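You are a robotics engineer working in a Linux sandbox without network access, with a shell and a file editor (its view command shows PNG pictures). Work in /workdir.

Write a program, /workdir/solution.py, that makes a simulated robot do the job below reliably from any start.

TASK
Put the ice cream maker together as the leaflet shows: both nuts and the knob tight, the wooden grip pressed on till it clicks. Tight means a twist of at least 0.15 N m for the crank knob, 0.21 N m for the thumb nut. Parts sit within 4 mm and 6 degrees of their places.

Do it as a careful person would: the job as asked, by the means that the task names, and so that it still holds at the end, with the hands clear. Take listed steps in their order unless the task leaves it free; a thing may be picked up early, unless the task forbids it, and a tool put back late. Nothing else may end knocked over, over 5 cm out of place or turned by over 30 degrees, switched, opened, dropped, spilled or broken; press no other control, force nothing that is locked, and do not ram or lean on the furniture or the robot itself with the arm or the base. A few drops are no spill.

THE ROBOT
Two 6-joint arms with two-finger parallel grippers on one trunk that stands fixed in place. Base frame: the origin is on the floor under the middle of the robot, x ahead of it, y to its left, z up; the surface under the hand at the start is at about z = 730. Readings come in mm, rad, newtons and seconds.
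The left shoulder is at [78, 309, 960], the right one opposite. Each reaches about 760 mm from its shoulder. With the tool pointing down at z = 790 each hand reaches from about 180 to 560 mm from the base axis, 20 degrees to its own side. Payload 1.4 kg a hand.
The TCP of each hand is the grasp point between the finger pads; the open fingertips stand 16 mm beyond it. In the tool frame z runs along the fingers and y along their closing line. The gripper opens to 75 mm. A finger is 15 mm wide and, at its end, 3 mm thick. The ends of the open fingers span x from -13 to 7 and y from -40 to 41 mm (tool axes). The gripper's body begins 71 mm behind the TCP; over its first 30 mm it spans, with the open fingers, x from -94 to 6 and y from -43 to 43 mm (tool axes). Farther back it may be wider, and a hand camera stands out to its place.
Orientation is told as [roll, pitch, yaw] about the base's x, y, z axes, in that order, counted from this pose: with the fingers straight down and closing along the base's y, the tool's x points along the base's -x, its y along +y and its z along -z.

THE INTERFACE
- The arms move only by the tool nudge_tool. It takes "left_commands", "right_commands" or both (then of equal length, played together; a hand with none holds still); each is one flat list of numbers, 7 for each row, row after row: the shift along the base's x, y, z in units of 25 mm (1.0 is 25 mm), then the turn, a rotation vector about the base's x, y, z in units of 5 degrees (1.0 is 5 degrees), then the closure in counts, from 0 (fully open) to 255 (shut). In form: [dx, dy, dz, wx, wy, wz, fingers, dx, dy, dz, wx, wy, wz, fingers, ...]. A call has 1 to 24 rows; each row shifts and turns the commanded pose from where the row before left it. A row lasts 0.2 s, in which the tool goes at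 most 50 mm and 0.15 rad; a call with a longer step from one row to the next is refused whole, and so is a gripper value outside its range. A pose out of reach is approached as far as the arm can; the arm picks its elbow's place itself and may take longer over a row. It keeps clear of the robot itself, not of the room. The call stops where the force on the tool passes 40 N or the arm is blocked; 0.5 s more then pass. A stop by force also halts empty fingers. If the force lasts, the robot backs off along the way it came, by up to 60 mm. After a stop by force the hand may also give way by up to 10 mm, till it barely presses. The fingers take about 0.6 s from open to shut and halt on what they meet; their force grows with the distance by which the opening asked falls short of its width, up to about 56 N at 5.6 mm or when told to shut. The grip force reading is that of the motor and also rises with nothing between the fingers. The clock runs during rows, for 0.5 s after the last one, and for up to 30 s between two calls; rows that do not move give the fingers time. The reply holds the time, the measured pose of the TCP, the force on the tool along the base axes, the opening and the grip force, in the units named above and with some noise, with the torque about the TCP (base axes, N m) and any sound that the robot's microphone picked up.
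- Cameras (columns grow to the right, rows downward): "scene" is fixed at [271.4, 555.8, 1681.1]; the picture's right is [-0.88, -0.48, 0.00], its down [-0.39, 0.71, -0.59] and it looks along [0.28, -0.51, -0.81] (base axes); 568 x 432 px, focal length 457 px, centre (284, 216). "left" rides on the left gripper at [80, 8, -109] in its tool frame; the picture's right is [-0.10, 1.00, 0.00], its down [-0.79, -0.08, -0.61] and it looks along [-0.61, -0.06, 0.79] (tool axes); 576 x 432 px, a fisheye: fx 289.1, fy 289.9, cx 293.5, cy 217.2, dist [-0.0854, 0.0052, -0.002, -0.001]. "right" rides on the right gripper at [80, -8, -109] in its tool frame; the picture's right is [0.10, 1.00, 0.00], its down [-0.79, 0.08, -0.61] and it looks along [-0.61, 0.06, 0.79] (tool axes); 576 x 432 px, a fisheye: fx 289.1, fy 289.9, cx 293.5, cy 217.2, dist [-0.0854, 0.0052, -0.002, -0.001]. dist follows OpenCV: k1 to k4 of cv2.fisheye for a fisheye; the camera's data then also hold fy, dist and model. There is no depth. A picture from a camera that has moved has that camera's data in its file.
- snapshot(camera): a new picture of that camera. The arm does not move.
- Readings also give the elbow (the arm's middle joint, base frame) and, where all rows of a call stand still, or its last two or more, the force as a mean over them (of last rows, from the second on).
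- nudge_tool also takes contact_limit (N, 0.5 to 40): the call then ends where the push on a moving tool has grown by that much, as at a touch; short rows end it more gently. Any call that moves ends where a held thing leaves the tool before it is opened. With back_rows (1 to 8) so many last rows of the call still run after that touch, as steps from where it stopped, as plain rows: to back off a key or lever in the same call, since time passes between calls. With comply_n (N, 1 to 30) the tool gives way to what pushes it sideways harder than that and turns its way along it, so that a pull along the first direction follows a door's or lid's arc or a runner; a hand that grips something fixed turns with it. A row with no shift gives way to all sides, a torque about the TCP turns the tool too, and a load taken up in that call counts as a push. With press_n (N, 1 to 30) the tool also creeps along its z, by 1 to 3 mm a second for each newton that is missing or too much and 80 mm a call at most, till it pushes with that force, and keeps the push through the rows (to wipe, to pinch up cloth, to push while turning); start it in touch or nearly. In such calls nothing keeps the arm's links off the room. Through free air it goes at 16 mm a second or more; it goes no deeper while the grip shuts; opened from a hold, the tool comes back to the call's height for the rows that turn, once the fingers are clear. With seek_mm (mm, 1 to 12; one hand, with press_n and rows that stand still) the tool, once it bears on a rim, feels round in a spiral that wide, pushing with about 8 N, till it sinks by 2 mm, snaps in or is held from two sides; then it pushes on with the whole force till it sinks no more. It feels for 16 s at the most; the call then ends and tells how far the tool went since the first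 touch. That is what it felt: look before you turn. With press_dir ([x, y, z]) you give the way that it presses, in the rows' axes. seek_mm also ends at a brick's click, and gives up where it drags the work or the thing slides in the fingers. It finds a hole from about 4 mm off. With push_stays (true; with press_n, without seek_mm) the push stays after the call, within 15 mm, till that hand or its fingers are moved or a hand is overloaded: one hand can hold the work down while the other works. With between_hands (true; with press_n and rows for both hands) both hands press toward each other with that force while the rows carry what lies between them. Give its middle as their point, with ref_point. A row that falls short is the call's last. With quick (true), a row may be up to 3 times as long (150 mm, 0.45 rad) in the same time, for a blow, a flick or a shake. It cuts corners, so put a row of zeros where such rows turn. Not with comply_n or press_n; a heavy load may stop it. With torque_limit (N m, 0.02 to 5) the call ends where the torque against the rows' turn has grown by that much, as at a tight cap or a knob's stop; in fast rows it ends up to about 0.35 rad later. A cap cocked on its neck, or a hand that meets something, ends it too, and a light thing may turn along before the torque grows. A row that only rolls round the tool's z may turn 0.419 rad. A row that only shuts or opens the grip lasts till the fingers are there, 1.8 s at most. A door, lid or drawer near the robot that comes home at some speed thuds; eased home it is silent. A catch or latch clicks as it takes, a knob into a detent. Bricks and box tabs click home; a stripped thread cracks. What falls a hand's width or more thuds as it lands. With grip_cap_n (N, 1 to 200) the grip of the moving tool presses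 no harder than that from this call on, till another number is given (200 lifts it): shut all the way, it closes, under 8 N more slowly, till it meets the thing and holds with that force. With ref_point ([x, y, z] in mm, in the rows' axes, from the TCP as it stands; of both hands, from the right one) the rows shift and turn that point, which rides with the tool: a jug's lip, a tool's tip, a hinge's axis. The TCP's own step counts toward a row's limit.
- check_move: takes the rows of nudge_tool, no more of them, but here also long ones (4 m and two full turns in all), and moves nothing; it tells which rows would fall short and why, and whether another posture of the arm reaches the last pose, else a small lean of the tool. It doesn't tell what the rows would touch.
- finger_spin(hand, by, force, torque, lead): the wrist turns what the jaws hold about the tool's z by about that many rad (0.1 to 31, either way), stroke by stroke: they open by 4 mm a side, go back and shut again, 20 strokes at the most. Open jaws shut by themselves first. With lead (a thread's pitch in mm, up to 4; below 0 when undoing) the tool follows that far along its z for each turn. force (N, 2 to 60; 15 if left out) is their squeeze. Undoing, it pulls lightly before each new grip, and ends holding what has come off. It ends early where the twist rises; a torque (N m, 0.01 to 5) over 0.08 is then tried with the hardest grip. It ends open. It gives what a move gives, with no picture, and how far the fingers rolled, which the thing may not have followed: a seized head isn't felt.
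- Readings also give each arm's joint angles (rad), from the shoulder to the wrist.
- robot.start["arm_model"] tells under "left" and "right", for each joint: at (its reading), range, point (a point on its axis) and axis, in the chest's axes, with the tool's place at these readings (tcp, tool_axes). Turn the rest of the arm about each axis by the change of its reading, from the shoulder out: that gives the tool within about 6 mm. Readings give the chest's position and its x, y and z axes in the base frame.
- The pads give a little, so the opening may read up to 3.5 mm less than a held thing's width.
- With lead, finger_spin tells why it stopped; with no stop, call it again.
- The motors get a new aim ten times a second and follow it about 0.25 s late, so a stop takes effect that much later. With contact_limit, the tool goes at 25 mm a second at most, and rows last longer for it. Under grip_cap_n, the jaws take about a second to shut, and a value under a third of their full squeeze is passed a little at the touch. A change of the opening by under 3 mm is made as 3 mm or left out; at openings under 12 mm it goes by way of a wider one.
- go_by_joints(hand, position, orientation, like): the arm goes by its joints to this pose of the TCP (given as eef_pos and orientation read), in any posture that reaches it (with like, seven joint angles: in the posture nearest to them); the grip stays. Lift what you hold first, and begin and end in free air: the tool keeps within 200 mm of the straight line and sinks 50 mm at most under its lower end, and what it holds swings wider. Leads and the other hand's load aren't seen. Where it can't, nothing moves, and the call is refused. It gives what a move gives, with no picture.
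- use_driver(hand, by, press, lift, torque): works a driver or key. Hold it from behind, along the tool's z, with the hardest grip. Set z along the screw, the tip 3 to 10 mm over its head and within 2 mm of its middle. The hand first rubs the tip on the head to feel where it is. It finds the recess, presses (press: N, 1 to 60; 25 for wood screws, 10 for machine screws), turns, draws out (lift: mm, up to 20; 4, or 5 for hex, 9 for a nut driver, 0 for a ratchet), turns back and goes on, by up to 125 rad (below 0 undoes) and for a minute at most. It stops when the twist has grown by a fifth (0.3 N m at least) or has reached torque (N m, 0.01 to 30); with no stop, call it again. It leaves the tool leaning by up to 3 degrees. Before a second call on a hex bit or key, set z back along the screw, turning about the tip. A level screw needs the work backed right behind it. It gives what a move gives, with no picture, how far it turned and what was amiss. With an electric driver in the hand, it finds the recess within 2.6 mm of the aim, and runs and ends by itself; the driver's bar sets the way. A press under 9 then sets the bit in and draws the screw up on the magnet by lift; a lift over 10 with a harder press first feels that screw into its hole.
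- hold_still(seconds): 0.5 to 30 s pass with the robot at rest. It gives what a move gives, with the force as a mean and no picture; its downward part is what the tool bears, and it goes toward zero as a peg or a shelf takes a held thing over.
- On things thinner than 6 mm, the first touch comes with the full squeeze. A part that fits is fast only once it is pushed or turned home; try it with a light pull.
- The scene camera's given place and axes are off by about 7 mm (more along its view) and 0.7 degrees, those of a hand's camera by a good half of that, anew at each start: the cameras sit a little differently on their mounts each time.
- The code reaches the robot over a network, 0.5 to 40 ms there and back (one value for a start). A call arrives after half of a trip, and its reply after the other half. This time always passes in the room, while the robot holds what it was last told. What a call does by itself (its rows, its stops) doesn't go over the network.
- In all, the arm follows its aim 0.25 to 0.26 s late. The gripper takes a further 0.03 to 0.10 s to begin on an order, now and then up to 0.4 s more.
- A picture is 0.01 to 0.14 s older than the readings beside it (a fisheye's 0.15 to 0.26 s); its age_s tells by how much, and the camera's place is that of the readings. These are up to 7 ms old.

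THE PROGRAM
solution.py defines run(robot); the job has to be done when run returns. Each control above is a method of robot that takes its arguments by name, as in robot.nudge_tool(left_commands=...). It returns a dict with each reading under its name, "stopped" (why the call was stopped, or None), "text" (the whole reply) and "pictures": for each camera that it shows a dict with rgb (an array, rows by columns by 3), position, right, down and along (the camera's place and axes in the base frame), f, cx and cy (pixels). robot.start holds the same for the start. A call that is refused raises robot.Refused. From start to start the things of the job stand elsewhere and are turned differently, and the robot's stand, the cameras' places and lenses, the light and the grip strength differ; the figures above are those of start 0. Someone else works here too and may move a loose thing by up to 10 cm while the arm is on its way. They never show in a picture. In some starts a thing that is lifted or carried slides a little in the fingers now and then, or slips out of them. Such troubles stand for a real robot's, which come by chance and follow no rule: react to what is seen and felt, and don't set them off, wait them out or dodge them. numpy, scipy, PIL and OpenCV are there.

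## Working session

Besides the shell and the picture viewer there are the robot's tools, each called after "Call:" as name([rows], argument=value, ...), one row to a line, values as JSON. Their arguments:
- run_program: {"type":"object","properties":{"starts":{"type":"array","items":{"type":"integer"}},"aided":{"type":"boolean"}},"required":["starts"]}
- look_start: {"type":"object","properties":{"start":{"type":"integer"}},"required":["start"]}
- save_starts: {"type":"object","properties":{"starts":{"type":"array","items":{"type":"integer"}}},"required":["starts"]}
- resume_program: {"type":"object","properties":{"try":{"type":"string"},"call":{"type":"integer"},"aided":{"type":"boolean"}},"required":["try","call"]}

Start 0 reads:
time: 0.0
left_eef_pos: [279.2, 435.8, 1001.1]
left_orientation: [0.009, 0.01, 0.003]
left_ft_force: [-0.5, 0.0, 0.9]
left_torque: [-0.01, -0.01, 0.0]
left_gripper_width: 75.0
left_gripper_force: 0.0
left_joint angles: [-0.471, 0.098, 0.0, 1.642, 1.408, 1.583, -0.466]
left_elbow: [101.1, 321.0, 1222.9]
right_eef_pos: [288.1, -166.2, 1003.2]
right_orientation: [0.016, -0.003, 0.004]
right_ft_force: [-0.4, 0.0, 0.1]
right_torque: [0.05, 0.0, 0.01]
right_gripper_width: 75.0
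right_gripper_force: 0.1
right_joint angles: [0.45, 0.113, 0.0, 1.613, 1.407, 1.559, 0.447]
right_elbow: [105.1, -277.9, 1222.1]
chest position: [0.1, -0.1, 959.9]
chest axes: [[1.0, -0.0004, 0.0], [0.0004, 1.0, 0.0], [0.0, 0.0, 1.0]]
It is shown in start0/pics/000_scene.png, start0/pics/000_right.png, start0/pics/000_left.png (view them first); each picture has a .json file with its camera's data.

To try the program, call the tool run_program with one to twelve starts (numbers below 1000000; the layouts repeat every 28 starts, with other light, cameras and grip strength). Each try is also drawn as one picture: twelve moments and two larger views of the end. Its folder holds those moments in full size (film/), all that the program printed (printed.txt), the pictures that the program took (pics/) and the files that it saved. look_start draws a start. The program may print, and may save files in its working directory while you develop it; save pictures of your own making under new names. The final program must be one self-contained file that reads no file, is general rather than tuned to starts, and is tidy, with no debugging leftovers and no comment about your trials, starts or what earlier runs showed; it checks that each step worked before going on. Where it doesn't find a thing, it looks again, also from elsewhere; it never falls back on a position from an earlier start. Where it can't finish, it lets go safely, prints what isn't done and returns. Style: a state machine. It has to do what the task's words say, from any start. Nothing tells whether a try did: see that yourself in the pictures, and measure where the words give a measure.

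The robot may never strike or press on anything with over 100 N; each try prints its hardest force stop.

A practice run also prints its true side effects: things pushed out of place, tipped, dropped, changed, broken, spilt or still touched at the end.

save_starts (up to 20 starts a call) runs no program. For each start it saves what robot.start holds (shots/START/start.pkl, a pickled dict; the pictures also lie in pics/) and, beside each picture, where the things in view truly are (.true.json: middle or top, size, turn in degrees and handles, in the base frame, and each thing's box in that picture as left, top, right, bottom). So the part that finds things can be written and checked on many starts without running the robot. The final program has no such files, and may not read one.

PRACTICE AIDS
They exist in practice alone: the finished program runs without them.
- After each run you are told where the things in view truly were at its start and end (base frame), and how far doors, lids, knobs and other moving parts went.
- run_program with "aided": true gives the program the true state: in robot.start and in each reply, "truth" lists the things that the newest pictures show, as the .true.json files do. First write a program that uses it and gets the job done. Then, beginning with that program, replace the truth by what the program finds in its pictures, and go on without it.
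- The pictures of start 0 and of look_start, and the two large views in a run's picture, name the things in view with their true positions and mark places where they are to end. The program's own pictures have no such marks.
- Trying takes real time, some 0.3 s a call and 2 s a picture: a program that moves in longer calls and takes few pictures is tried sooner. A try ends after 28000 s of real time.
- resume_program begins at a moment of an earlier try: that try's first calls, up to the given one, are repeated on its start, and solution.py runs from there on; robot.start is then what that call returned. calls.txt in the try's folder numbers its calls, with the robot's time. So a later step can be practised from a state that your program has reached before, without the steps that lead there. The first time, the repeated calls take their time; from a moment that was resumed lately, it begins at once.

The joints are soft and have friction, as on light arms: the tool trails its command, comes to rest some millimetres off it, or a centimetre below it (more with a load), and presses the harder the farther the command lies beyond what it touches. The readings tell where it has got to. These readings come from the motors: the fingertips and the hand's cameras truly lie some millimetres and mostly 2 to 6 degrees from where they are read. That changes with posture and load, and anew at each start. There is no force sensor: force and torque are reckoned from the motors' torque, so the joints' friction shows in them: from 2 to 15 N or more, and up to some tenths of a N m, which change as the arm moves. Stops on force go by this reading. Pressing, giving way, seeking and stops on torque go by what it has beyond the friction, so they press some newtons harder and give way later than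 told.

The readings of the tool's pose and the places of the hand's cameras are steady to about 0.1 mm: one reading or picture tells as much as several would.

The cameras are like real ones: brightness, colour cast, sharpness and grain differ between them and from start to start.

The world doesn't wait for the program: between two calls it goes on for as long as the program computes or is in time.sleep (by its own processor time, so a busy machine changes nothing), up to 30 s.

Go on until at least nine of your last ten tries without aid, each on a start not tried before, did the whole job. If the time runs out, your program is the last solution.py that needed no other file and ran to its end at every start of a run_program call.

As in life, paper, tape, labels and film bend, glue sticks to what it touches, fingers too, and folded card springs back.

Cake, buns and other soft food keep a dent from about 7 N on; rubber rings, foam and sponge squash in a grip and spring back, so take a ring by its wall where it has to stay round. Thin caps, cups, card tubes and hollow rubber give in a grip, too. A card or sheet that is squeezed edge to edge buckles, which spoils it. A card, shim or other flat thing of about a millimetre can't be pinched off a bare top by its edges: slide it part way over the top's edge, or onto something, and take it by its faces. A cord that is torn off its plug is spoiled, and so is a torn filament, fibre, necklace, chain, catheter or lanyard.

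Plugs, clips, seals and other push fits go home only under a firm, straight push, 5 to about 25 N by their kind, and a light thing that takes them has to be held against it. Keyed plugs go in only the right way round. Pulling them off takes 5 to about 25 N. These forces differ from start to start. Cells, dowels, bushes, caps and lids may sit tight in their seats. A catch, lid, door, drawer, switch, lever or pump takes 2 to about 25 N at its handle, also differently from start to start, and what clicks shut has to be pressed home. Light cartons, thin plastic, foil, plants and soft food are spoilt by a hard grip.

```bash
cd /workdir; ls -laR . | head -50; cat start0/pics/*.json; nproc; free -g; python3 -c "import cv2, numpy, scipy; print(cv2.__version__, numpy.__version__, scipy.__version__)"
```

```text
.:
total 16
drwxr-xr-x  4 agent agent 4096 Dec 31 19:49 .
drwxr-xr-x 22 root  root  4096 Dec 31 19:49 ..
drwxr-xr-x  2 agent agent 4096 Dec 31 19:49 pics
drwxr-xr-x  3 agent agent 4096 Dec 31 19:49 start0

./pics:
total 8
drwxr-xr-x 2 agent agent 4096 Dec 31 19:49 .
drwxr-xr-x 4 agent agent 4096 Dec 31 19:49 ..

./start0:
total 12
drwxr-xr-x 3 agent agent 4096 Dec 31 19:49 .
drwxr-xr-x 4 agent agent 4096 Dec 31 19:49 ..
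drwxr-xr-x 2 agent agent 4096 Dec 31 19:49 pics

./start0/pics:
total 1112
drwxr-xr-x 2 agent agent   4096 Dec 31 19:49 .
drwxr-xr-x 3 agent agent   4096 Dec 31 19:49 ..
-rw-r--r-- 1 agent agent    273 Jan  1  1970 000_left.json
-rw-r--r-- 1 agent agent 353169 Jan  1  1970 000_left.png
-rw-r--r-- 1 agent agent    271 Jan  1  1970 000_right.json
-rw-r--r-- 1 agent agent 375164 Jan  1  1970 000_right.png
-rw-r--r-- 1 agent agent    195 Jan  1  1970 000_scene.json
-rw-r--r-- 1 agent agent 384640 Jan  1  1970 000_scene.png
{"position": [201.0, 442.0, 1112.4], "right": [0.0933, 0.9956, 0.0075], "down": [0.7944, -0.0789, 0.6024], "along": [0.6004, -0.0502, -0.7982], "f": 289.1, "cx": 293.5, "cy": 217.2, "fy": 289.9, "dist": [-0.0854, 0.0052, -0.002, -0.001], "model": "fisheye", "age_s": 0.171}{"position": [209.4, -176.4, 1111.5], "right": [-0.1013, 0.9947, 0.0161], "down": [0.7857, 0.0701, 0.6146], "along": [0.6102, 0.075, -0.7888], "f": 289.1, "cx": 293.5, "cy": 217.2, "fy": 289.9, "dist": [-0.0854, 0.0052, -0.002, -0.001], "model": "fisheye", "age_s": 0.23}{"position": [271.4, 555.8, 1681.1], "right": [-0.8783, -0.478, 0.0], "down": [-0.3876, 0.7122, -0.5852], "along": [0.2797, -0.514, -0.8109], "f": 457.1, "cx": 284.0, "cy": 216.0, "age_s": 0.118}2
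               total        used        free      shared  buff/cache   available
Mem:               3           0           3           0           0           3
Swap:              0           0           0
4.12.0 2.3.5 1.16.1
```

View /workdir/start0/pics/000_scene.png

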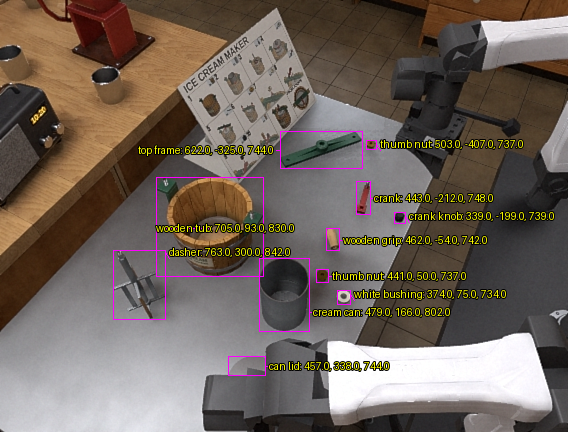

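View /workdir/start0/pics/000_right.png

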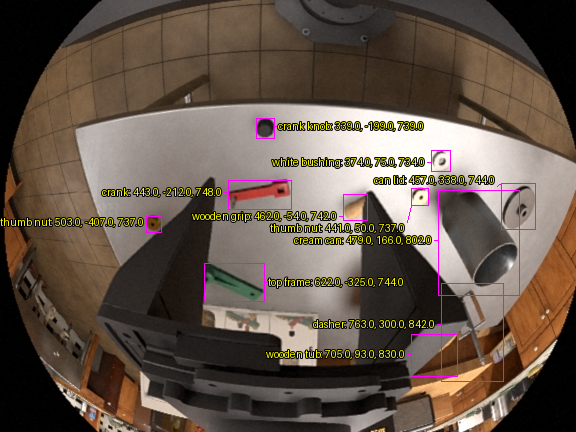

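View /workdir/start0/pics/000_left.png

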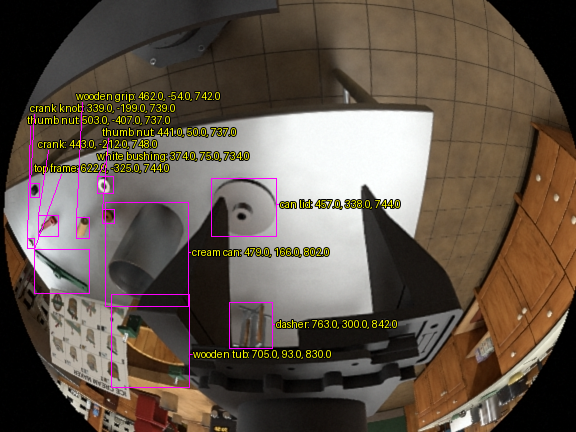

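Call:
save_starts(starts=[0,1,2,3,4,5,6,7,8,9,10,11,12,13,14,15,16,17,18,19])

```text
shots/0: start.pkl, pics/000_scene.true.json, pics/000_right.true.json, pics/000_left.true.json
shots/1: start.pkl, pics/000_scene.true.json, pics/000_right.true.json, pics/000_left.true.json
shots/2: start.pkl, pics/000_scene.true.json, pics/000_right.true.json, pics/000_left.true.json
shots/3: start.pkl, pics/000_scene.true.json, pics/000_right.true.json, pics/000_left.true.json
shots/4: start.pkl, pics/000_scene.true.json, pics/000_right.true.json, pics/000_left.true.json
shots/5: start.pkl, pics/000_scene.true.json, pics/000_right.true.json, pics/000_left.true.json
shots/6: start.pkl, pics/000_scene.true.json, pics/000_right.true.json, pics/000_left.true.json
shots/7: start.pkl, pics/000_scene.true.json, pics/000_right.true.json, pics/000_left.true.json
shots/8: start.pkl, pics/000_scene.true.json, pics/000_right.true.json, pics/000_left.true.json
shots/9: start.pkl, pics/000_scene.true.json, pics/000_right.true.json, pics/000_left.true.json
shots/10: start.pkl, pics/000_scene.true.json, pics/000_right.true.json, pics/000_left.true.json
shots/11: start.pkl, pics/000_scene.true.json, pics/000_right.true.json, pics/000_left.true.json
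shots/12: start.pkl, pics/000_scene.true.json, pics/000_right.true.json, pics/000_left.true.json
shots/13: start.pkl, pics/000_scene.true.json, pics/000_right.true.json, pics/000_left.true.json
shots/14: start.pkl, pics/000_scene.true.json, pics/000_right.true.json, pics/000_left.true.json
shots/15: start.pkl, pics/000_scene.true.json, pics/000_right.true.json, pics/000_left.true.json
shots/16: start.pkl, pics/000_scene.true.json, pics/000_right.true.json, pics/000_left.true.json
shots/17: start.pkl, pics/000_scene.true.json, pics/000_right.true.json, pics/000_left.true.json
shots/18: start.pkl, pics/000_scene.true.json, pics/000_right.true.json, pics/000_left.true.json
shots/19: start.pkl, pics/000_scene.true.json, pics/000_right.true.json, pics/000_left.true.json
```

Call:
look_start(start=1)

```text
time: 0.0
left_eef_pos: [217.3, 493.9, 1029.0]
left_orientation: [0.014, 0.009, 0.006]
left_ft_force: [-0.2, 0.1, -0.2]
left_torque: [0.01, 0.0, 0.0]
left_gripper_width: 75.0
left_gripper_force: 0.0
left_joint angles: [-0.757, 0.04, 0.0, 1.592, 1.508, 1.588, -0.752]
left_elbow: [81.9, 321.2, 1224.0]
right_eef_pos: [266.7, -50.0, 1004.8]
right_orientation: [0.026, 0.005, 0.002]
right_ft_force: [-0.6, 0.1, -0.7]
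right_torque: [0.0, -0.04, 0.04]
right_gripper_width: 75.0
right_gripper_force: 0.0
right_joint angles: [0.775, 0.311, 0.0, 1.368, 1.449, 1.548, 0.773]
right_elbow: [132.1, -230.0, 1211.0]
chest position: [0.0, -0.2, 959.9]
chest axes: [[1.0, -0.0004, 0.0], [0.0004, 1.0, 0.0], [0.0, 0.0, 1.0]]
pictures: runs/002_start1/pics/000_scene.png, runs/002_start1/pics/000_right.png, runs/002_start1/pics/000_left.png
```

Call:
save_starts(starts=[20,21,22,23,24,25,26,27])

```text
shots/20: start.pkl, pics/000_scene.true.json, pics/000_right.true.json, pics/000_left.true.json
shots/21: start.pkl, pics/000_scene.true.json, pics/000_right.true.json, pics/000_left.true.json
shots/22: start.pkl, pics/000_scene.true.json, pics/000_right.true.json, pics/000_left.true.json
shots/23: start.pkl, pics/000_scene.true.json, pics/000_right.true.json, pics/000_left.true.json
shots/24: start.pkl, pics/000_scene.true.json, pics/000_right.true.json, pics/000_left.true.json
shots/25: start.pkl, pics/000_scene.true.json, pics/000_right.true.json, pics/000_left.true.json
shots/26: start.pkl, pics/000_scene.true.json, pics/000_right.true.json, pics/000_left.true.json
shots/27: start.pkl, pics/000_scene.true.json, pics/000_right.true.json, pics/000_left.true.json
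```

```bash
cd /workdir; ls shots/0 shots/0/pics; cat shots/0/pics/000_scene.true.json; python3 -c "
import pickle
d=pickle.load(open('shots/0/start.pkl','rb'))
for k,v in d.items():
    if k!='pictures': print(k, v)
print({k:{a:(b if a!='rgb' else b.shape) for a,b in v.items()} for k,v in d['pictures'].items()})
"; pip list 2>/dev/null
```

```text
shots/0:
pics
start.pkl

shots/0/pics:
000_left.json
000_left.png
000_left.true.json
000_right.json
000_right.png
000_right.true.json
000_scene.json
000_scene.png
000_scene.true.json
{"time_s": 0.0, "things": [{"name": "wooden tub", "centre": [705.0, 93.0, 830.0], "size": [248.0, 187.0, 201.0], "yaw": -177.0, "tilt": 0, "foot_top_z": [730.0, 931.0], "box": [156, 177, 263, 276]}, {"name": "cream can", "centre": [479.0, 166.0, 802.0], "size": [100.0, 100.0, 145.0], "yaw": -29.0, "tilt": 0, "foot_top_z": [730.0, 875.0], "box": [259, 258, 309, 331]}, {"name": "dasher", "centre": [763.0, 300.0, 842.0], "size": [89.0, 89.0, 224.0], "yaw": 144.0, "tilt": 0, "foot_top_z": [730.0, 954.0], "box": [113, 250, 165, 319]}, {"name": "can lid", "centre": [457.0, 338.0, 744.0], "size": [108.0, 108.0, 28.0], "yaw": 45.0, "tilt": 0, "foot_top_z": [730.0, 758.0], "box": [228, 356, 265, 375]}, {"name": "top frame", "centre": [622.0, -325.0, 744.0], "size": [248.0, 36.0, 28.0], "yaw": -126.0, "tilt": 0, "foot_top_z": [730.0, 758.0], "box": [280, 131, 362, 168]}, {"name": "white bushing", "centre": [374.0, 75.0, 734.0], "size": [30.0, 30.0, 9.0], "yaw": -45.0, "tilt": 0, "foot_top_z": [730.0, 739.0], "box": [337, 290, 350, 304]}, {"name": "crank", "centre": [443.0, -212.0, 748.0], "size": [94.0, 24.0, 36.0], "yaw": -79.0, "tilt": 0, "foot_top_z": [730.0, 766.0], "box": [356, 181, 370, 214]}, {"name": "thumb nut", "centre": [441.0, 50.0, 737.0], "size":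 [28.0, 28.0, 14.0], "yaw": 52.0, "tilt": 0, "foot_top_z": [730.0, 744.0], "box": [316, 269, 328, 282]}, {"name": "thumb nut", "centre": [503.0, -407.0, 737.0], "size": [28.0, 28.0, 14.0], "yaw": 172.0, "tilt": 0, "foot_top_z": [730.0, 744.0], "box": [366, 140, 376, 149]}, {"name": "crank knob", "centre": [339.0, -199.0, 739.0], "size": [24.0, 24.0, 19.0], "yaw": -111.0, "tilt": 0, "foot_top_z": [730.0, 749.0], "box": [394, 212, 405, 223]}, {"name": "wooden grip", "centre": [462.0, -54.0, 742.0], "size": [26.0, 26.0, 52.0], "yaw": 128.0, "tilt": 87, "foot_top_z": [728.0, 757.0], "box": [326, 228, 339, 250]}]}stopped None
text time: 0.0
left_eef_pos: [279.2, 435.8, 1001.1]
left_orientation: [0.009, 0.01, 0.003]
left_ft_force: [-0.5, 0.0, 0.9]
left_torque: [-0.01, -0.01, 0.0]
left_gripper_width: 75.0
left_gripper_force: 0.0
left_joint angles: [-0.471, 0.098, 0.0, 1.642, 1.408, 1.583, -0.466]
left_elbow: [101.1, 321.0, 1222.9]
right_eef_pos: [288.1, -166.2, 1003.2]
right_orientation: [0.016, -0.003, 0.004]
right_ft_force: [-0.4, 0.0, 0.1]
right_torque: [0.05, 0.0, 0.01]
right_gripper_width: 75.0
right_gripper_force: 0.1
right_joint angles: [0.45, 0.113, 0.0, 1.613, 1.407, 1.559, 0.447]
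right_elbow: [105.1, -277.9, 1222.1]
chest position: [0.1, -0.1, 959.9]
chest axes: [[1.0, -0.0004, 0.0], [0.0004, 1.0, 0.0], [0.0, 0.0, 1.0]]
time 0.0
left_eef_pos [279.2, 435.8, 1001.1]
left_orientation [0.009, 0.01, 0.003]
left_ft_force [-0.5, 0.0, 0.9]
left_torque [-0.01, -0.01, 0.0]
left_gripper_width 75.0
left_gripper_force 0.0
left_joint angles [-0.471, 0.098, 0.0, 1.642, 1.408, 1.583, -0.466]
left_elbow [101.1, 321.0, 1222.9]
right_eef_pos [288.1, -166.2, 1003.2]
right_orientation [0.016, -0.003, 0.004]
right_ft_force [-0.4, 0.0, 0.1]
right_torque [0.05, 0.0, 0.01]
right_gripper_width 75.0
right_gripper_force 0.1
right_joint angles [0.45, 0.113, 0.0, 1.613, 1.407, 1.559, 0.447]
right_elbow [105.1, -277.9, 1222.1]
chest position [0.1, -0.1, 959.9]
chest axes [[1.0, -0.0004, 0.0], [0.0004, 1.0, 0.0], [0.0, 0.0, 1.0]]
arm_model {'left': {'at': [-0.47124, 0.09756, 0.0, 1.64148, 1.40778, 1.58232, -0.4667], 'range': [[-2.58309, 3.01942], [-1.53589, 2.05949], [0.0, 0.0], [0.03491, 3.05433], [-1.53589, 1.53589], [0.03491, 3.10669], [-2.05949, 2.05949]], 'point': [[60.0, 300.0, -40.9], [77.8, 309.1, 0.0], [77.8, 309.1, 0.0], [100.7, 320.7, 262.7], [324.9, 435.0, 280.9], [359.7, 452.7, 206.7], [324.2, 435.1, 171.6]], 'axis': [[0.0, 0.0, -1.0], [-0.454, 0.891, 0.0], [0.0, 0.0, 0.0], [-0.454, 0.891, 0.0], [-0.454, 0.891, 0.0], [0.891, 0.454, -0.0053], [0.0099, -0.0078, 0.9999]], 'slides': [False, False, False, False, False, False, False], 'tcp': [278.9, 435.9, 41.0], 'tool_axes': [[-0.9999, -0.0046, 0.0099], [-0.0045, 1.0, 0.0079], [-0.0099, 0.0078, -0.9999]]}, 'right': {'at': [0.45099, 0.11397, 0.0, 1.61199, 1.40639, 1.55823, 0.4468], 'range': [[-2.58309, 3.01942], [-1.53589, 2.05949], [0.0, 0.0], [0.03491, 3.05433], [-1.53589, 1.53589], [0.03491, 3.10669], [-2.05949, 2.05949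]], 'point': [[60.0, -300.0, -40.9], [78.0, -291.3, 0.0], [78.0, -291.3, 0.0], [105.0, -278.2, 262.3], [331.2, -168.6, 283.7], [367.4, -151.1, 210.1], [331.9, -167.8, 174.4]], 'axis': [[0.0, 0.0, 1.0], [-0.4359, 0.9, 0.0], [0.0, 0.0, 0.0], [-0.4359, 0.9, 0.0], [-0.4359, 0.9, 0.0], [-0.9, -0.4359, -0.0093], [0.0029, 0.0154, -0.9999]], 'slides': [False, False, False, False, False, False, False], 'tcp': [288.3, -166.0, 43.3], 'tool_axes': [[-1.0, -0.0042, -0.003], [-0.0043, 0.9999, 0.0154], [0.0029, 0.0154, -0.9999]]}}
{'scene': {'position': array([ 271.4,  555.8, 1681.1]), 'right': array([-0.8783, -0.478 ,  0.    ]), 'down': array([-0.3876,  0.7122, -0.5852]), 'along': array([ 0.2797, -0.514 , -0.8109]), 'f': 457.1, 'cx': 284.0, 'cy': 216.0, 'age_s': 0.118, 'rgb': (432, 568, 3)}, 'right': {'position': array([ 209.4, -176.4, 1111.5]), 'right': array([-0.1013,  0.9947,  0.0161]), 'down': array([0.7857, 0.0701, 0.6146]), 'along': array([ 0.6102,  0.075 , -0.7888]), 'f': 289.1, 'cx': 293.5, 'cy': 217.2, 'fy': 289.9, 'dist': array([-0.0854,  0.0052, -0.002 , -0.001 ]), 'model': 'fisheye', 'age_s': 0.23, 'rgb': (432, 576, 3)}, 'left': {'position': array([ 201. ,  442. , 1112.4]), 'right': array([0.0933, 0.9956, 0.0075]), 'down': array([ 0.7944, -0.0789,  0.6024]), 'along': array([ 0.6004, -0.0502, -0.7982]), 'f': 289.1, 'cx': 293.5, 'cy': 217.2, 'fy': 289.9, 'dist': array([-0.0854,  0.0052, -0.002 , -0.001 ]), 'model': 'fisheye', 'age_s': 0.171, 'rgb': (432, 576, 3)}}
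```

View /workdir/runs/002_start1/pics/000_scene.png

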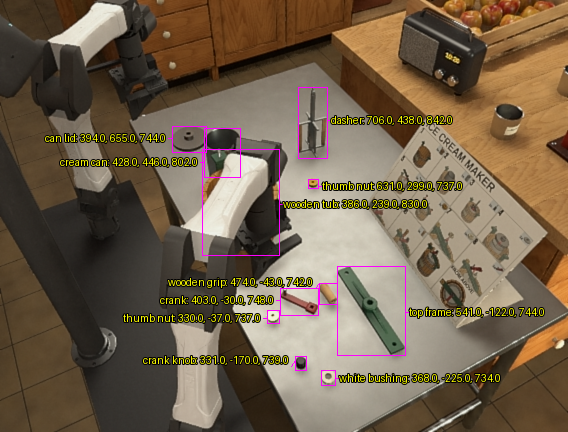

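```bash
cd /workdir; mkdir -p v; python3 -c "
import cv2, numpy as np, json, pickle
for k in range(0,28,6):
    ims=[]
    for s in range(k,k+6):
        im=cv2.imread(f'shots/{s%28}/pics/000_scene.png'); cv2.putText(im,str(s),(5,25),0,0.9,(0,255,255),2); ims.append(im)
    cv2.imwrite(f'v/m{k}.png',np.vstack([np.hstack(ims[:3]),np.hstack(ims[3:])]))
for s in range(28):
    T={}
    for c in ['scene','left','right']:
        for t in json.load(open(f'shots/{s}/pics/000_{c}.true.json'))['things']:
            T[(t['name'],tuple(t['centre']))]=t
    d=pickle.load(open(f'shots/{s}/start.pkl','rb'))
    print(s, d['pictures']['scene']['position'], d['pictures']['scene']['f'], d['chest position'], d['left_eef_pos'], d['right_eef_pos'])
    print('   ', '; '.join(f\"{t['name'].split()[-1]} {int(t['centre'][0])},{int(t['centre'][1])},{int(t['centre'][2])} y{int(t['yaw'])}\"+(f\" t{t['tilt']}\" if t['tilt'] else '') for k,t in sorted(T.items())))
"; python3 -m pip list 2>/dev/null | head -40; which gcc g++ cc
```

```text
0 [ 271.4  555.8 1681.1] 457.1 [0.1, -0.1, 959.9] [279.2, 435.8, 1001.1] [288.1, -166.2, 1003.2]
    lid 457,338,744 y45; crank 443,-212,748 y-79; knob 339,-199,739 y-111; can 479,166,802 y-29; dasher 763,300,842 y144; nut 441,50,737 y52; nut 503,-407,737 y172; frame 622,-325,744 y-126; bushing 374,75,734 y-45; grip 462,-54,742 y128 t87; tub 705,93,830 y-177
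1 [  55.6 -659.4 1849.2] 552.4 [0.0, -0.2, 959.9] [217.3, 493.9, 1029.0] [266.7, -50.0, 1004.8]
    lid 394,655,744 y-6; crank 403,-30,748 y123; knob 331,-170,739 y-72; can 428,446,802 y165; dasher 706,438,842 y-7; nut 330,-37,737 y-127; nut 631,299,737 y93; frame 541,-122,744 y87; bushing 368,-225,734 y-146; grip 474,-43,742 y-89 t87; tub 386,239,830 y-88
2 [  79.   752.9 1532.3] 466.5 [0.0, -0.2, 960.0] [311.2, 128.5, 1003.6] [274.9, -446.2, 1000.0]
    lid 316,394,744 y-65; crank 617,-175,748 y62; knob 362,8,739 y-100; can 319,215,802 y-81; dasher 551,471,842 y153; nut 306,48,737 y-93; nut 321,-227,737 y-152; frame 535,-184,744 y-96; bushing 557,38,734 y-13; grip 439,-49,742 y104 t87; tub 537,237,830 y100
3 [ 104.4 -955.2 1669.2] 593.5 [0.1, 0.1, 960.1] [294.8, 156.9, 1003.0] [259.3, -88.7, 1003.4]
    lid 370,385,744 y-14; crank 348,52,748 y69; knob 288,55,739 y99; can 343,174,802 y-5; dasher 619,456,842 y20; nut 418,-207,737 y68; nut 442,-22,737 y-72; frame 513,-241,744 y97; bushing 326,-115,734 y37; grip 423,-320,742 y-4 t87; tub 628,211,830 y-158
4 [ 116.4  150.  1797.4] 517.9 [0.3, 0.0, 960.1] [269.0, 60.1, 1003.6] [320.0, -230.3, 1003.2]
    lid 317,10,744 y112; crank 297,-139,748 y-80; knob 209,-265,739 y-35; can 245,162,802 y-22; dasher 489,288,842 y128; leaflet 720,-297,863 y-96; nut 262,-275,737 y138; nut 331,-416,737 y91; frame 378,-248,744 y-83; bushing 529,-261,734 y-84; grip 413,-524,742 y-32 t87; tub 547,87,830 y9
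5 [ -45.3 -684.5 1979.3] 570.4 [-0.1, 0.1, 959.9] [281.0, 432.6, 998.2] [281.8, -172.0, 1004.2]
    lid 283,436,744 y-74; crank 325,-195,748 y-119; knob 367,-14,739 y-49; can 310,203,802 y17; dasher 428,406,842 y-169; nut 465,-319,737 y-6; nut 518,-72,737 y43; frame 434,-390,744 y171; bushing 259,84,734 y89; grip 304,-290,742 y-30 t87; tub 529,177,830 y107
6 [  -43.3 -1332.   1978.4] 593.5 [0.1, -0.0, 960.1] [254.3, 472.5, 1002.3] [273.0, -451.3, 1025.9]
    lid 349,594,744 y87; crank 318,-209,748 y-85; knob 323,78,739 y-39; can 347,187,802 y-61; dasher 419,382,842 y6; nut 264,-28,737 y123; nut 433,-338,737 y165; frame 465,-81,744 y163; bushing 422,-246,734 y-169; grip 491,-250,742 y45 t87; tub 531,171,830 y89
7 [ -12.3 -166.6 2157.7] 593.5 [0.1, -0.1, 960.1] [266.4, 68.6, 1003.7] [241.6, -487.4, 1004.3]
    lid 356,401,744 y-97; crank 422,-369,748 y-152; knob 438,-303,739 y46; can 376,177,802 y29; dasher 576,382,842 y-106; nut 352,-127,737 y126; nut 543,-369,737 y-167; frame 577,-197,744 y89; bushing 393,58,734 y79; grip 445,-158,742 y-143 t87; tub 626,126,830 y-22
8 [  84.6   86.6 2209.4] 593.5 [-0.0, 0.1, 960.1] [301.6, 139.3, 1004.0] [292.4, -161.0, 1003.6]
    lid 308,324,744 y113; crank 527,-141,748 y86; knob 266,-68,739 y66; can 332,144,802 y136; dasher 558,486,842 y-38; nut 273,-247,737 y-151; nut 475,-61,737 y85; frame 414,-377,744 y-180; bushing 299,-120,734 y-14; grip 360,-316,742 y-2 t87; tub 566,175,830 y120
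9 [ 116.  1275.6 1592.5] 593.5 [0.0, 0.1, 960.0] [274.7, 282.5, 1032.0] [271.1, -34.2, 1003.9]
    lid 281,494,744 y41; crank 354,276,748 y-27; knob 237,26,739 y70; can 247,144,802 y98; dasher 452,563,842 y127; leaflet 655,-102,863 y-102; nut 252,-247,737 y117; nut 342,-172,737 y-70; frame 424,1,744 y75; bushing 359,184,734 y-31; grip 420,-207,742 y-48 t87; tub 574,305,830 y32
10 [  78.7  545.3 1703.4] 437.3 [-0.0, 0.0, 959.9] [241.2, 486.6, 1001.5] [267.0, -67.5, 1003.7]
    lid 300,462,744 y-176; crank 359,11,748 y-62; knob 275,-307,739 y31; can 353,247,802 y-122; dasher 494,451,842 y-103; nut 505,-180,737 y24; nut 560,-7,737 y140; frame 417,-206,744 y-79; bushing 281,10,734 y-147; grip 288,-119,742 y-24 t87; tub 547,207,830 y-83
11 [ 156.8  -51.7 1885.5] 472.1 [0.1, -0.0, 960.0] [304.1, 138.0, 1003.7] [269.9, -456.7, 1003.4]
    lid 400,508,744 y50; crank 476,-145,748 y-57; knob 402,-202,739 y-162; can 341,147,802 y83; dasher 550,426,842 y19; nut 342,10,737 y-117; nut 558,-156,737 y14; frame 377,-366,744 y6; bushing 421,-269,734 y126; grip 285,-90,742 y-37 t87; tub 623,147,830 y169
12 [-101.7 -864.2 2274.4] 593.5 [0.0, 0.1, 959.9] [297.5, 156.6, 1003.2] [309.6, -124.2, 1003.8]
    lid 401,371,744 y-82; crank 389,-18,748 y-56; knob 534,-371,739 y143; can 421,232,802 y102; dasher 562,339,842 y-173; nut 392,-99,737 y117; nut 445,-419,737 y-70; frame 637,-252,744 y-99; bushing 448,-280,734 y124; grip 491,-183,742 y-122 t87; tub 675,102,830 y34
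13 [ 184.7   46.1 1888.9] 475.6 [-0.0, 0.0, 960.0] [295.7, 154.7, 1029.3] [275.5, -445.3, 999.8]
    lid 307,474,744 y27; crank 385,-219,748 y168; knob 598,-127,739 y43; can 314,214,802 y86; dasher 469,330,842 y36; nut 339,105,737 y14; nut 630,-29,737 y-19; frame 477,-143,744 y-89; bushing 412,-130,734 y61; grip 372,-68,742 y-26 t87; tub 534,132,830 y1
14 [ 601.6  739.9 1548.5] 529.8 [-0.1, -0.0, 960.0] [269.5, 31.0, 1005.9] [286.7, -172.7, 1003.9]
    lid 676,167,744 y133; crank 279,-245,748 y134; knob 179,-75,739 y128; can 725,-137,802 y62; dasher 794,299,842 y-47; leaflet 534,-470,863 y-129; nut 292,-164,737 y119; nut 334,-98,737 y74; frame 288,-419,744 y-139; bushing 427,-209,734 y142; grip 369,-184,742 y-148 t87; tub 447,20,830 y149
15 [ 152.8  908.5 1410.7] 461.5 [-0.1, 0.0, 960.0] [245.0, 126.0, 1033.6] [307.2, -299.7, 1031.3]
    lid 318,503,744 y101; crank 315,-31,748 y14; knob 374,170,739 y56; can 315,274,802 y100; dasher 456,472,842 y-109; nut 399,58,737 y-178; nut 487,-57,737 y-174; frame 408,-252,744 y-107; bushing 597,-10,734 y-31; grip 602,-104,742 y87 t87; tub 594,185,830 y122
16 [ -401.3 -1299.2  1773.2] 593.5 [0.1, 0.2, 960.0] [288.4, 425.1, 1000.2] [293.9, -164.9, 1003.6]
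    lid 339,365,744 y-72; crank 332,-375,748 y-22; knob 257,-158,739 y124; can 299,194,802 y-127; dasher 511,239,842 y165; nut 410,-89,737 y56; nut 419,-194,737 y-45; frame 512,-238,744 y107; bushing 427,36,734 y112; grip 329,-129,742 y-63 t87; tub 617,43,830 y90
17 [ 211.3 -176.4 1792.3] 453.4 [-0.1, 0.0, 960.1] [307.4, 126.5, 1004.0] [269.4, -455.9, 1001.3]
    lid 286,252,744 y-99; crank 611,-102,748 y-86; knob 368,10,739 y-153; can 424,167,802 y4; dasher 429,294,842 y-165; nut 401,73,737 y111; nut 472,-166,737 y157; frame 287,-56,744 y96; bushing 369,-261,734 y45; grip 539,-119,742 y151 t87; tub 629,136,830 y180
18 [-386.6 1056.3 2110.5] 593.5 [0.0, 0.2, 960.1] [244.7, 482.6, 1002.2] [279.0, -441.7, 1001.0]
    lid 258,479,744 y59; crank 343,217,748 y-47; knob 557,-207,739 y-180; can 409,374,802 y-90; dasher 604,439,842 y156; nut 365,-179,737 y63; nut 376,120,737 y68; frame 429,-137,744 y-95; bushing 266,-16,734 y51; grip 365,-313,742 y147 t87; tub 603,149,830 y109
19 [ 136.2 -443.4 1717.2] 481.6 [0.0, -0.1, 960.0] [294.8, 162.8, 1002.3] [286.5, -421.5, 999.2]
    lid 341,218,744 y165; crank 397,24,748 y173; knob 291,10,739 y161; can 392,444,802 y-28; dasher 585,438,842 y155; nut 231,196,737 y46; nut 361,96,737 y66; frame 588,-79,744 y68; bushing 522,-266,734 y-58; grip 350,-251,742 y-178 t87; tub 534,202,830 y-96
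20 [ -94.  1043.3 1743.9] 593.5 [-0.1, -0.0, 960.0] [297.3, 155.3, 1003.4] [285.9, -429.6, 998.5]
    lid 299,368,744 y-171; crank 282,-52,748 y134; knob 289,-164,739 y18; can 313,168,802 y-45; dasher 507,469,842 y-39; nut 461,-206,737 y-56; nut 587,31,737 y148; frame 601,-161,744 y81; bushing 328,-331,734 y-104; grip 377,-171,742 y96 t87; tub 497,215,830 y92
21 [   17.7 -1055.9  1683.2] 593.5 [0.0, -0.1, 960.0] [277.5, 436.8, 1000.5] [298.2, -148.2, 1003.6]
    lid 481,453,744 y-142; crank 472,-140,748 y179; knob 559,-120,739 y153; can 316,186,802 y173; dasher 536,303,842 y162; nut 383,-156,737 y-80; nut 389,-262,737 y-7; frame 533,-341,744 y94; bushing 450,39,734 y170; grip 638,-208,742 y-19 t87; tub 593,51,830 y83
22 [ 166.3 -698.5 1532.8] 451.4 [-0.1, -0.0, 960.0] [266.6, 454.8, 1000.3] [306.0, -131.6, 1004.0]
    lid 466,471,744 y161; crank 333,-6,748 y165; knob 421,21,739 y85; can 591,317,802 y11; dasher 363,148,842 y100; nut 405,-189,737 y-94; nut 478,-150,737 y-126; frame 490,-326,744 y81; bushing 328,-226,734 y138; grip 502,-30,742 y23 t87; tub 622,118,830 y-5
23 [ -87.9 -919.5 2227. ] 593.5 [0.1, 0.1, 959.9] [289.2, 166.2, 1003.8] [299.1, -149.1, 1003.9]
    lid 312,496,744 y83; crank 506,-15,748 y-74; knob 308,-166,739 y42; can 305,160,802 y145; dasher 379,306,842 y145; nut 399,-356,737 y34; nut 419,73,737 y-140; frame 568,-295,744 y67; bushing 598,32,734 y-37; grip 428,-27,742 y-157 t87; tub 641,241,830 y-120
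24 [ -43.4 -780.  1990.8] 551.4 [-0.1, 0.1, 960.0] [266.3, 71.1, 1002.7] [311.4, -243.9, 1002.7]
    lid 325,362,744 y150; crank 274,-400,748 y48; knob 271,-161,739 y-54; can 333,148,802 y-46; dasher 522,371,842 y-144; nut 375,-207,737 y141; nut 440,-204,737 y95; frame 572,-200,744 y85; bushing 445,-96,734 y32; grip 389,-340,742 y47 t87; tub 538,81,830 y-102
25 [ 321.  -802.6 1499.6] 464.7 [-0.1, -0.2, 960.1] [294.4, 150.4, 1003.4] [292.5, -158.6, 1003.1]
    lid 327,81,744 y178; crank 432,-190,748 y153; knob 333,-95,739 y36; can 310,383,802 y-51; dasher 487,441,842 y-174; nut 275,-42,737 y-43; nut 387,-82,737 y-145; frame 514,-291,744 y-11; bushing 519,-171,734 y-89; grip 307,-239,742 y-64 t87; tub 539,132,830 y-172
26 [ -65.6 -152.2 2208.3] 593.5 [-0.1, -0.2, 960.0] [300.2, 143.9, 1003.9] [258.4, -472.2, 1001.7]
    lid 380,456,744 y57; crank 352,-326,748 y-108; knob 475,-455,739 y-162; can 384,226,802 y-23; dasher 588,416,842 y7; nut 424,-64,737 y-130; nut 588,-132,737 y161; frame 534,-295,744 y-98; bushing 433,-190,734 y-13; grip 358,-112,742 y107 t87; tub 619,130,830 y107
27 [ 288.3 -558.2 1716.2] 476.8 [0.1, -0.1, 959.9] [265.2, 73.9, 1003.6] [324.2, -224.6, 1003.2]
    lid 465,448,744 y-77; crank 407,-111,748 y-143; knob 566,-317,739 y-146; can 423,242,802 y-20; dasher 711,231,842 y90; nut 388,-281,737 y138; nut 390,5,737 y-4; frame 649,-207,744 y75; bushing 502,-95,734 y-164; grip 454,-186,742 y-6 t87; tub 573,52,830 y8which: no gcc in (/usr/local/sbin:/usr/local/bin:/usr/sbin:/usr/bin:/sbin:/bin)
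which: no g++ in (/usr/local/sbin:/usr/local/bin:/usr/sbin:/usr/bin:/sbin:/bin)
which: no cc in (/usr/local/sbin:/usr/local/bin:/usr/sbin:/usr/bin:/sbin:/bin)
```

View /workdir/v/m0.png

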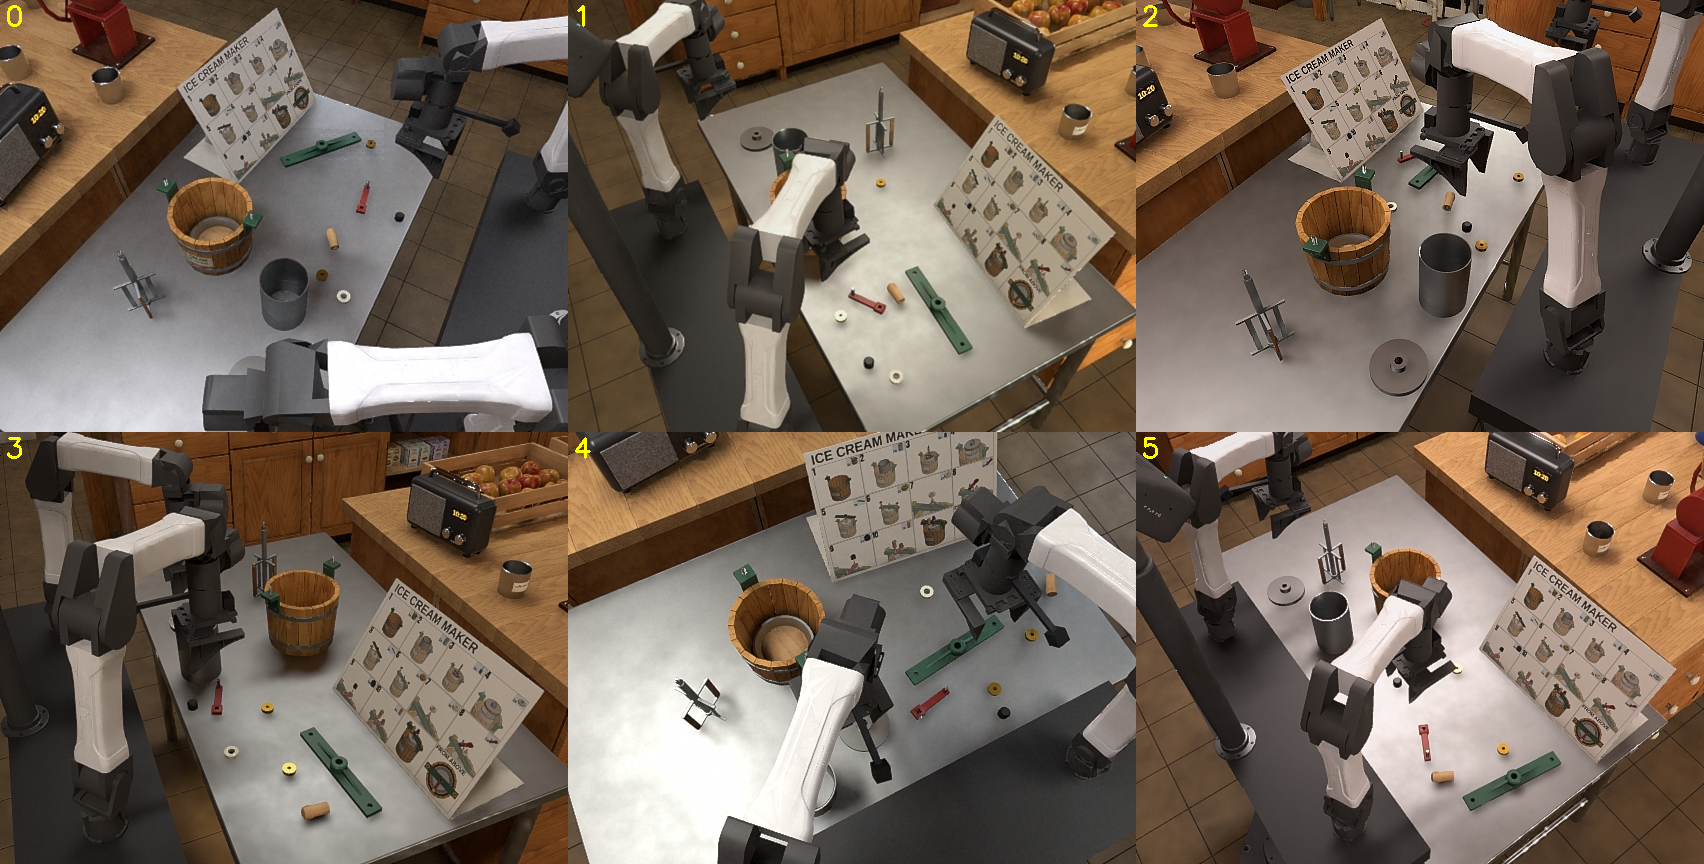

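View /workdir/v/m12.png

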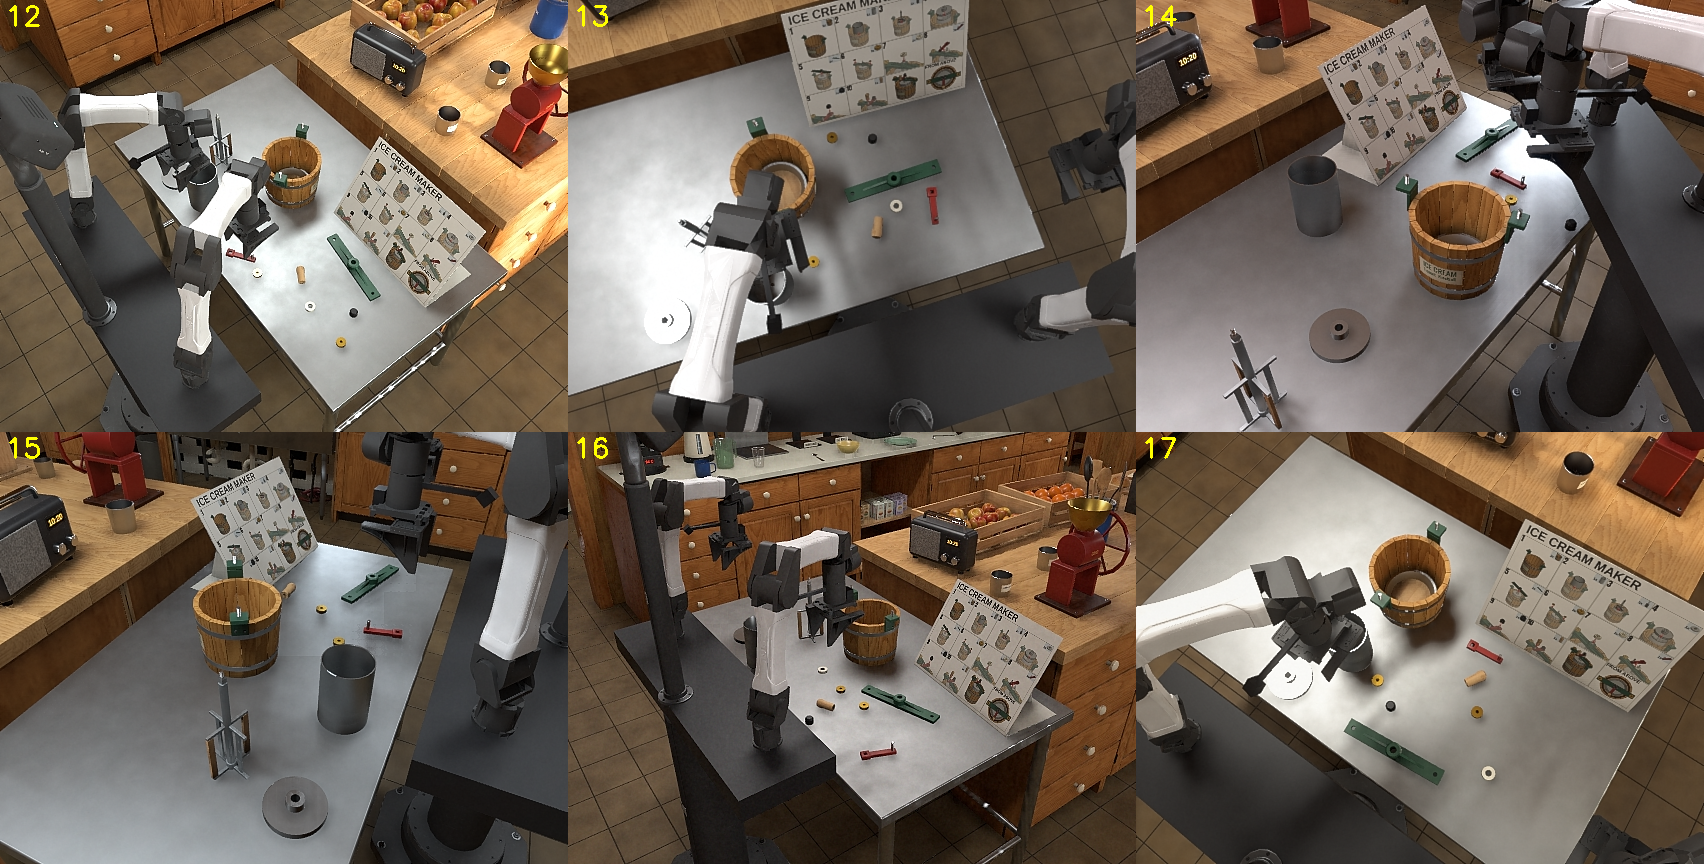

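```bash
cd /workdir; cat shots/4/pics/000_scene.true.json | python3 -c "
import json,sys
for t in json.load(sys.stdin)['things']: print(t)"; python3 -c "
import pkgutil
print([m.name for m in pkgutil.iter_modules() if 'site-packages' in str(m.module_finder) or 'dist-packages' in str(m.module_finder)])"; python3 --version; ls runs runs/*
```

```text
{'name': 'wooden tub', 'centre': [547.0, 87.0, 830.0], 'size': [248.0, 187.0, 201.0], 'yaw': 9.0, 'tilt': 0, 'foot_top_z': [730.0, 931.0], 'box': [160, 132, 258, 254]}
{'name': 'cream can', 'centre': [245.0, 162.0, 802.0], 'size': [100.0, 100.0, 145.0], 'yaw': -22.0, 'tilt': 0, 'foot_top_z': [730.0, 875.0], 'box': [246, 331, 269, 385]}
{'name': 'dasher', 'centre': [489.0, 288.0, 842.0], 'size': [89.0, 89.0, 224.0], 'yaw': 128.0, 'tilt': 0, 'foot_top_z': [730.0, 954.0], 'box': [107, 245, 159, 298]}
{'name': 'can lid', 'centre': [317.0, 10.0, 744.0], 'size': [108.0, 108.0, 28.0], 'yaw': 112.0, 'tilt': 0, 'foot_top_z': [730.0, 758.0], 'box': [271, 280, 322, 320]}
{'name': 'top frame', 'centre': [378.0, -248.0, 744.0], 'size': [248.0, 36.0, 28.0], 'yaw': -83.0, 'tilt': 0, 'foot_top_z': [730.0, 758.0], 'box': [337, 182, 437, 254]}
{'name': 'white bushing', 'centre': [529.0, -261.0, 734.0], 'size': [30.0, 30.0, 9.0], 'yaw': -84.0, 'tilt': 0, 'foot_top_z': [730.0, 739.0], 'box': [352, 154, 365, 167]}
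{'name': 'crank', 'centre': [297.0, -139.0, 748.0], 'size': [94.0, 24.0, 36.0], 'yaw': -80.0, 'tilt': 0, 'foot_top_z': [730.0, 766.0], 'box': [342, 255, 382, 288]}
{'name': 'thumb nut', 'centre': [262.0, -275.0, 737.0], 'size': [28.0, 28.0, 14.0], 'yaw': 138.0, 'tilt': 0, 'foot_top_z': [730.0, 744.0], 'box': [419, 250, 434, 264]}
{'name': 'thumb nut', 'centre': [331.0, -416.0, 737.0], 'size': [28.0, 28.0, 14.0], 'yaw': 91.0, 'tilt': 0, 'foot_top_z': [730.0, 744.0], 'box': [457, 197, 471, 210]}
{'name': 'crank knob', 'centre': [209.0, -265.0, 739.0], 'size': [24.0, 24.0, 19.0], 'yaw': -35.0, 'tilt': 0, 'foot_top_z': [730.0, 749.0], 'box': [429, 275, 443, 287]}
{'name': 'wooden grip', 'centre': [413.0, -524.0, 742.0], 'size': [26.0, 26.0, 52.0], 'yaw': -32.0, 'tilt': 87, 'foot_top_z': [728.0, 757.0], 'box': [477, 141, 490, 165]}
{'name': 'leaflet', 'centre': [720.0, -297.0, 863.0], 'size': [420.0, 193.0, 265.0], 'yaw': -96.0, 'tilt': 0, 'foot_top_z': [730.0, 995.0], 'box': [235, 0, 429, 151]}
['OpenGL', 'PIL', 'absl', 'etils', 'fsspec', 'glfw', 'importlib_resources', 'mujoco', 'numpy', 'scipy', 'typing_extensions', 'zipp']
Python 3.13.15
runs:
002_start1

runs/002_start1:
pics
```

```bash
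mkdir -p /workdir/dev; cd /workdir; cat > solution.py <<'EOF'
import numpy as np, pickle
from scipy.spatial.transform import Rotation as Rot
R0=np.diag([-1.,1,-1])
def rpy2R(o): return Rot.from_euler('xyz',o).as_matrix()@R0
def R2rpy(R): return Rot.from_matrix(R@R0.T).as_euler('xyz')
def run(robot):
    log=[]
    def go(h,p,o):
        try:
            r=robot.go_by_joints(hand=h,position=list(map(float,p)),orientation=list(map(float,o)))
            print(r['text'])
        except robot.Refused as e:
            print('refused',e); return
        r=robot.hold_still(seconds=0.5)
        r=robot.snapshot(camera=h)
        print(r['text']); log.append(r)
    print(robot.start.keys())
    print(robot.start.get('truth'))
    # leaflet at 720,-297
    for (x,y,z,p) in [(480,-290,900,-1.35),(560,-200,900,-1.45),(560,-290,900,-1.45),(560,-380,900,-1.45),(540,-200,830,-1.45),(540,-290,830,-1.45),(540,-380,830,-1.45)]:
        go('right',[x,y,z+30],[0,p,0])
    pickle.dump(log,open('log.pkl','wb'))
EOF
```

```text
(no output)
```

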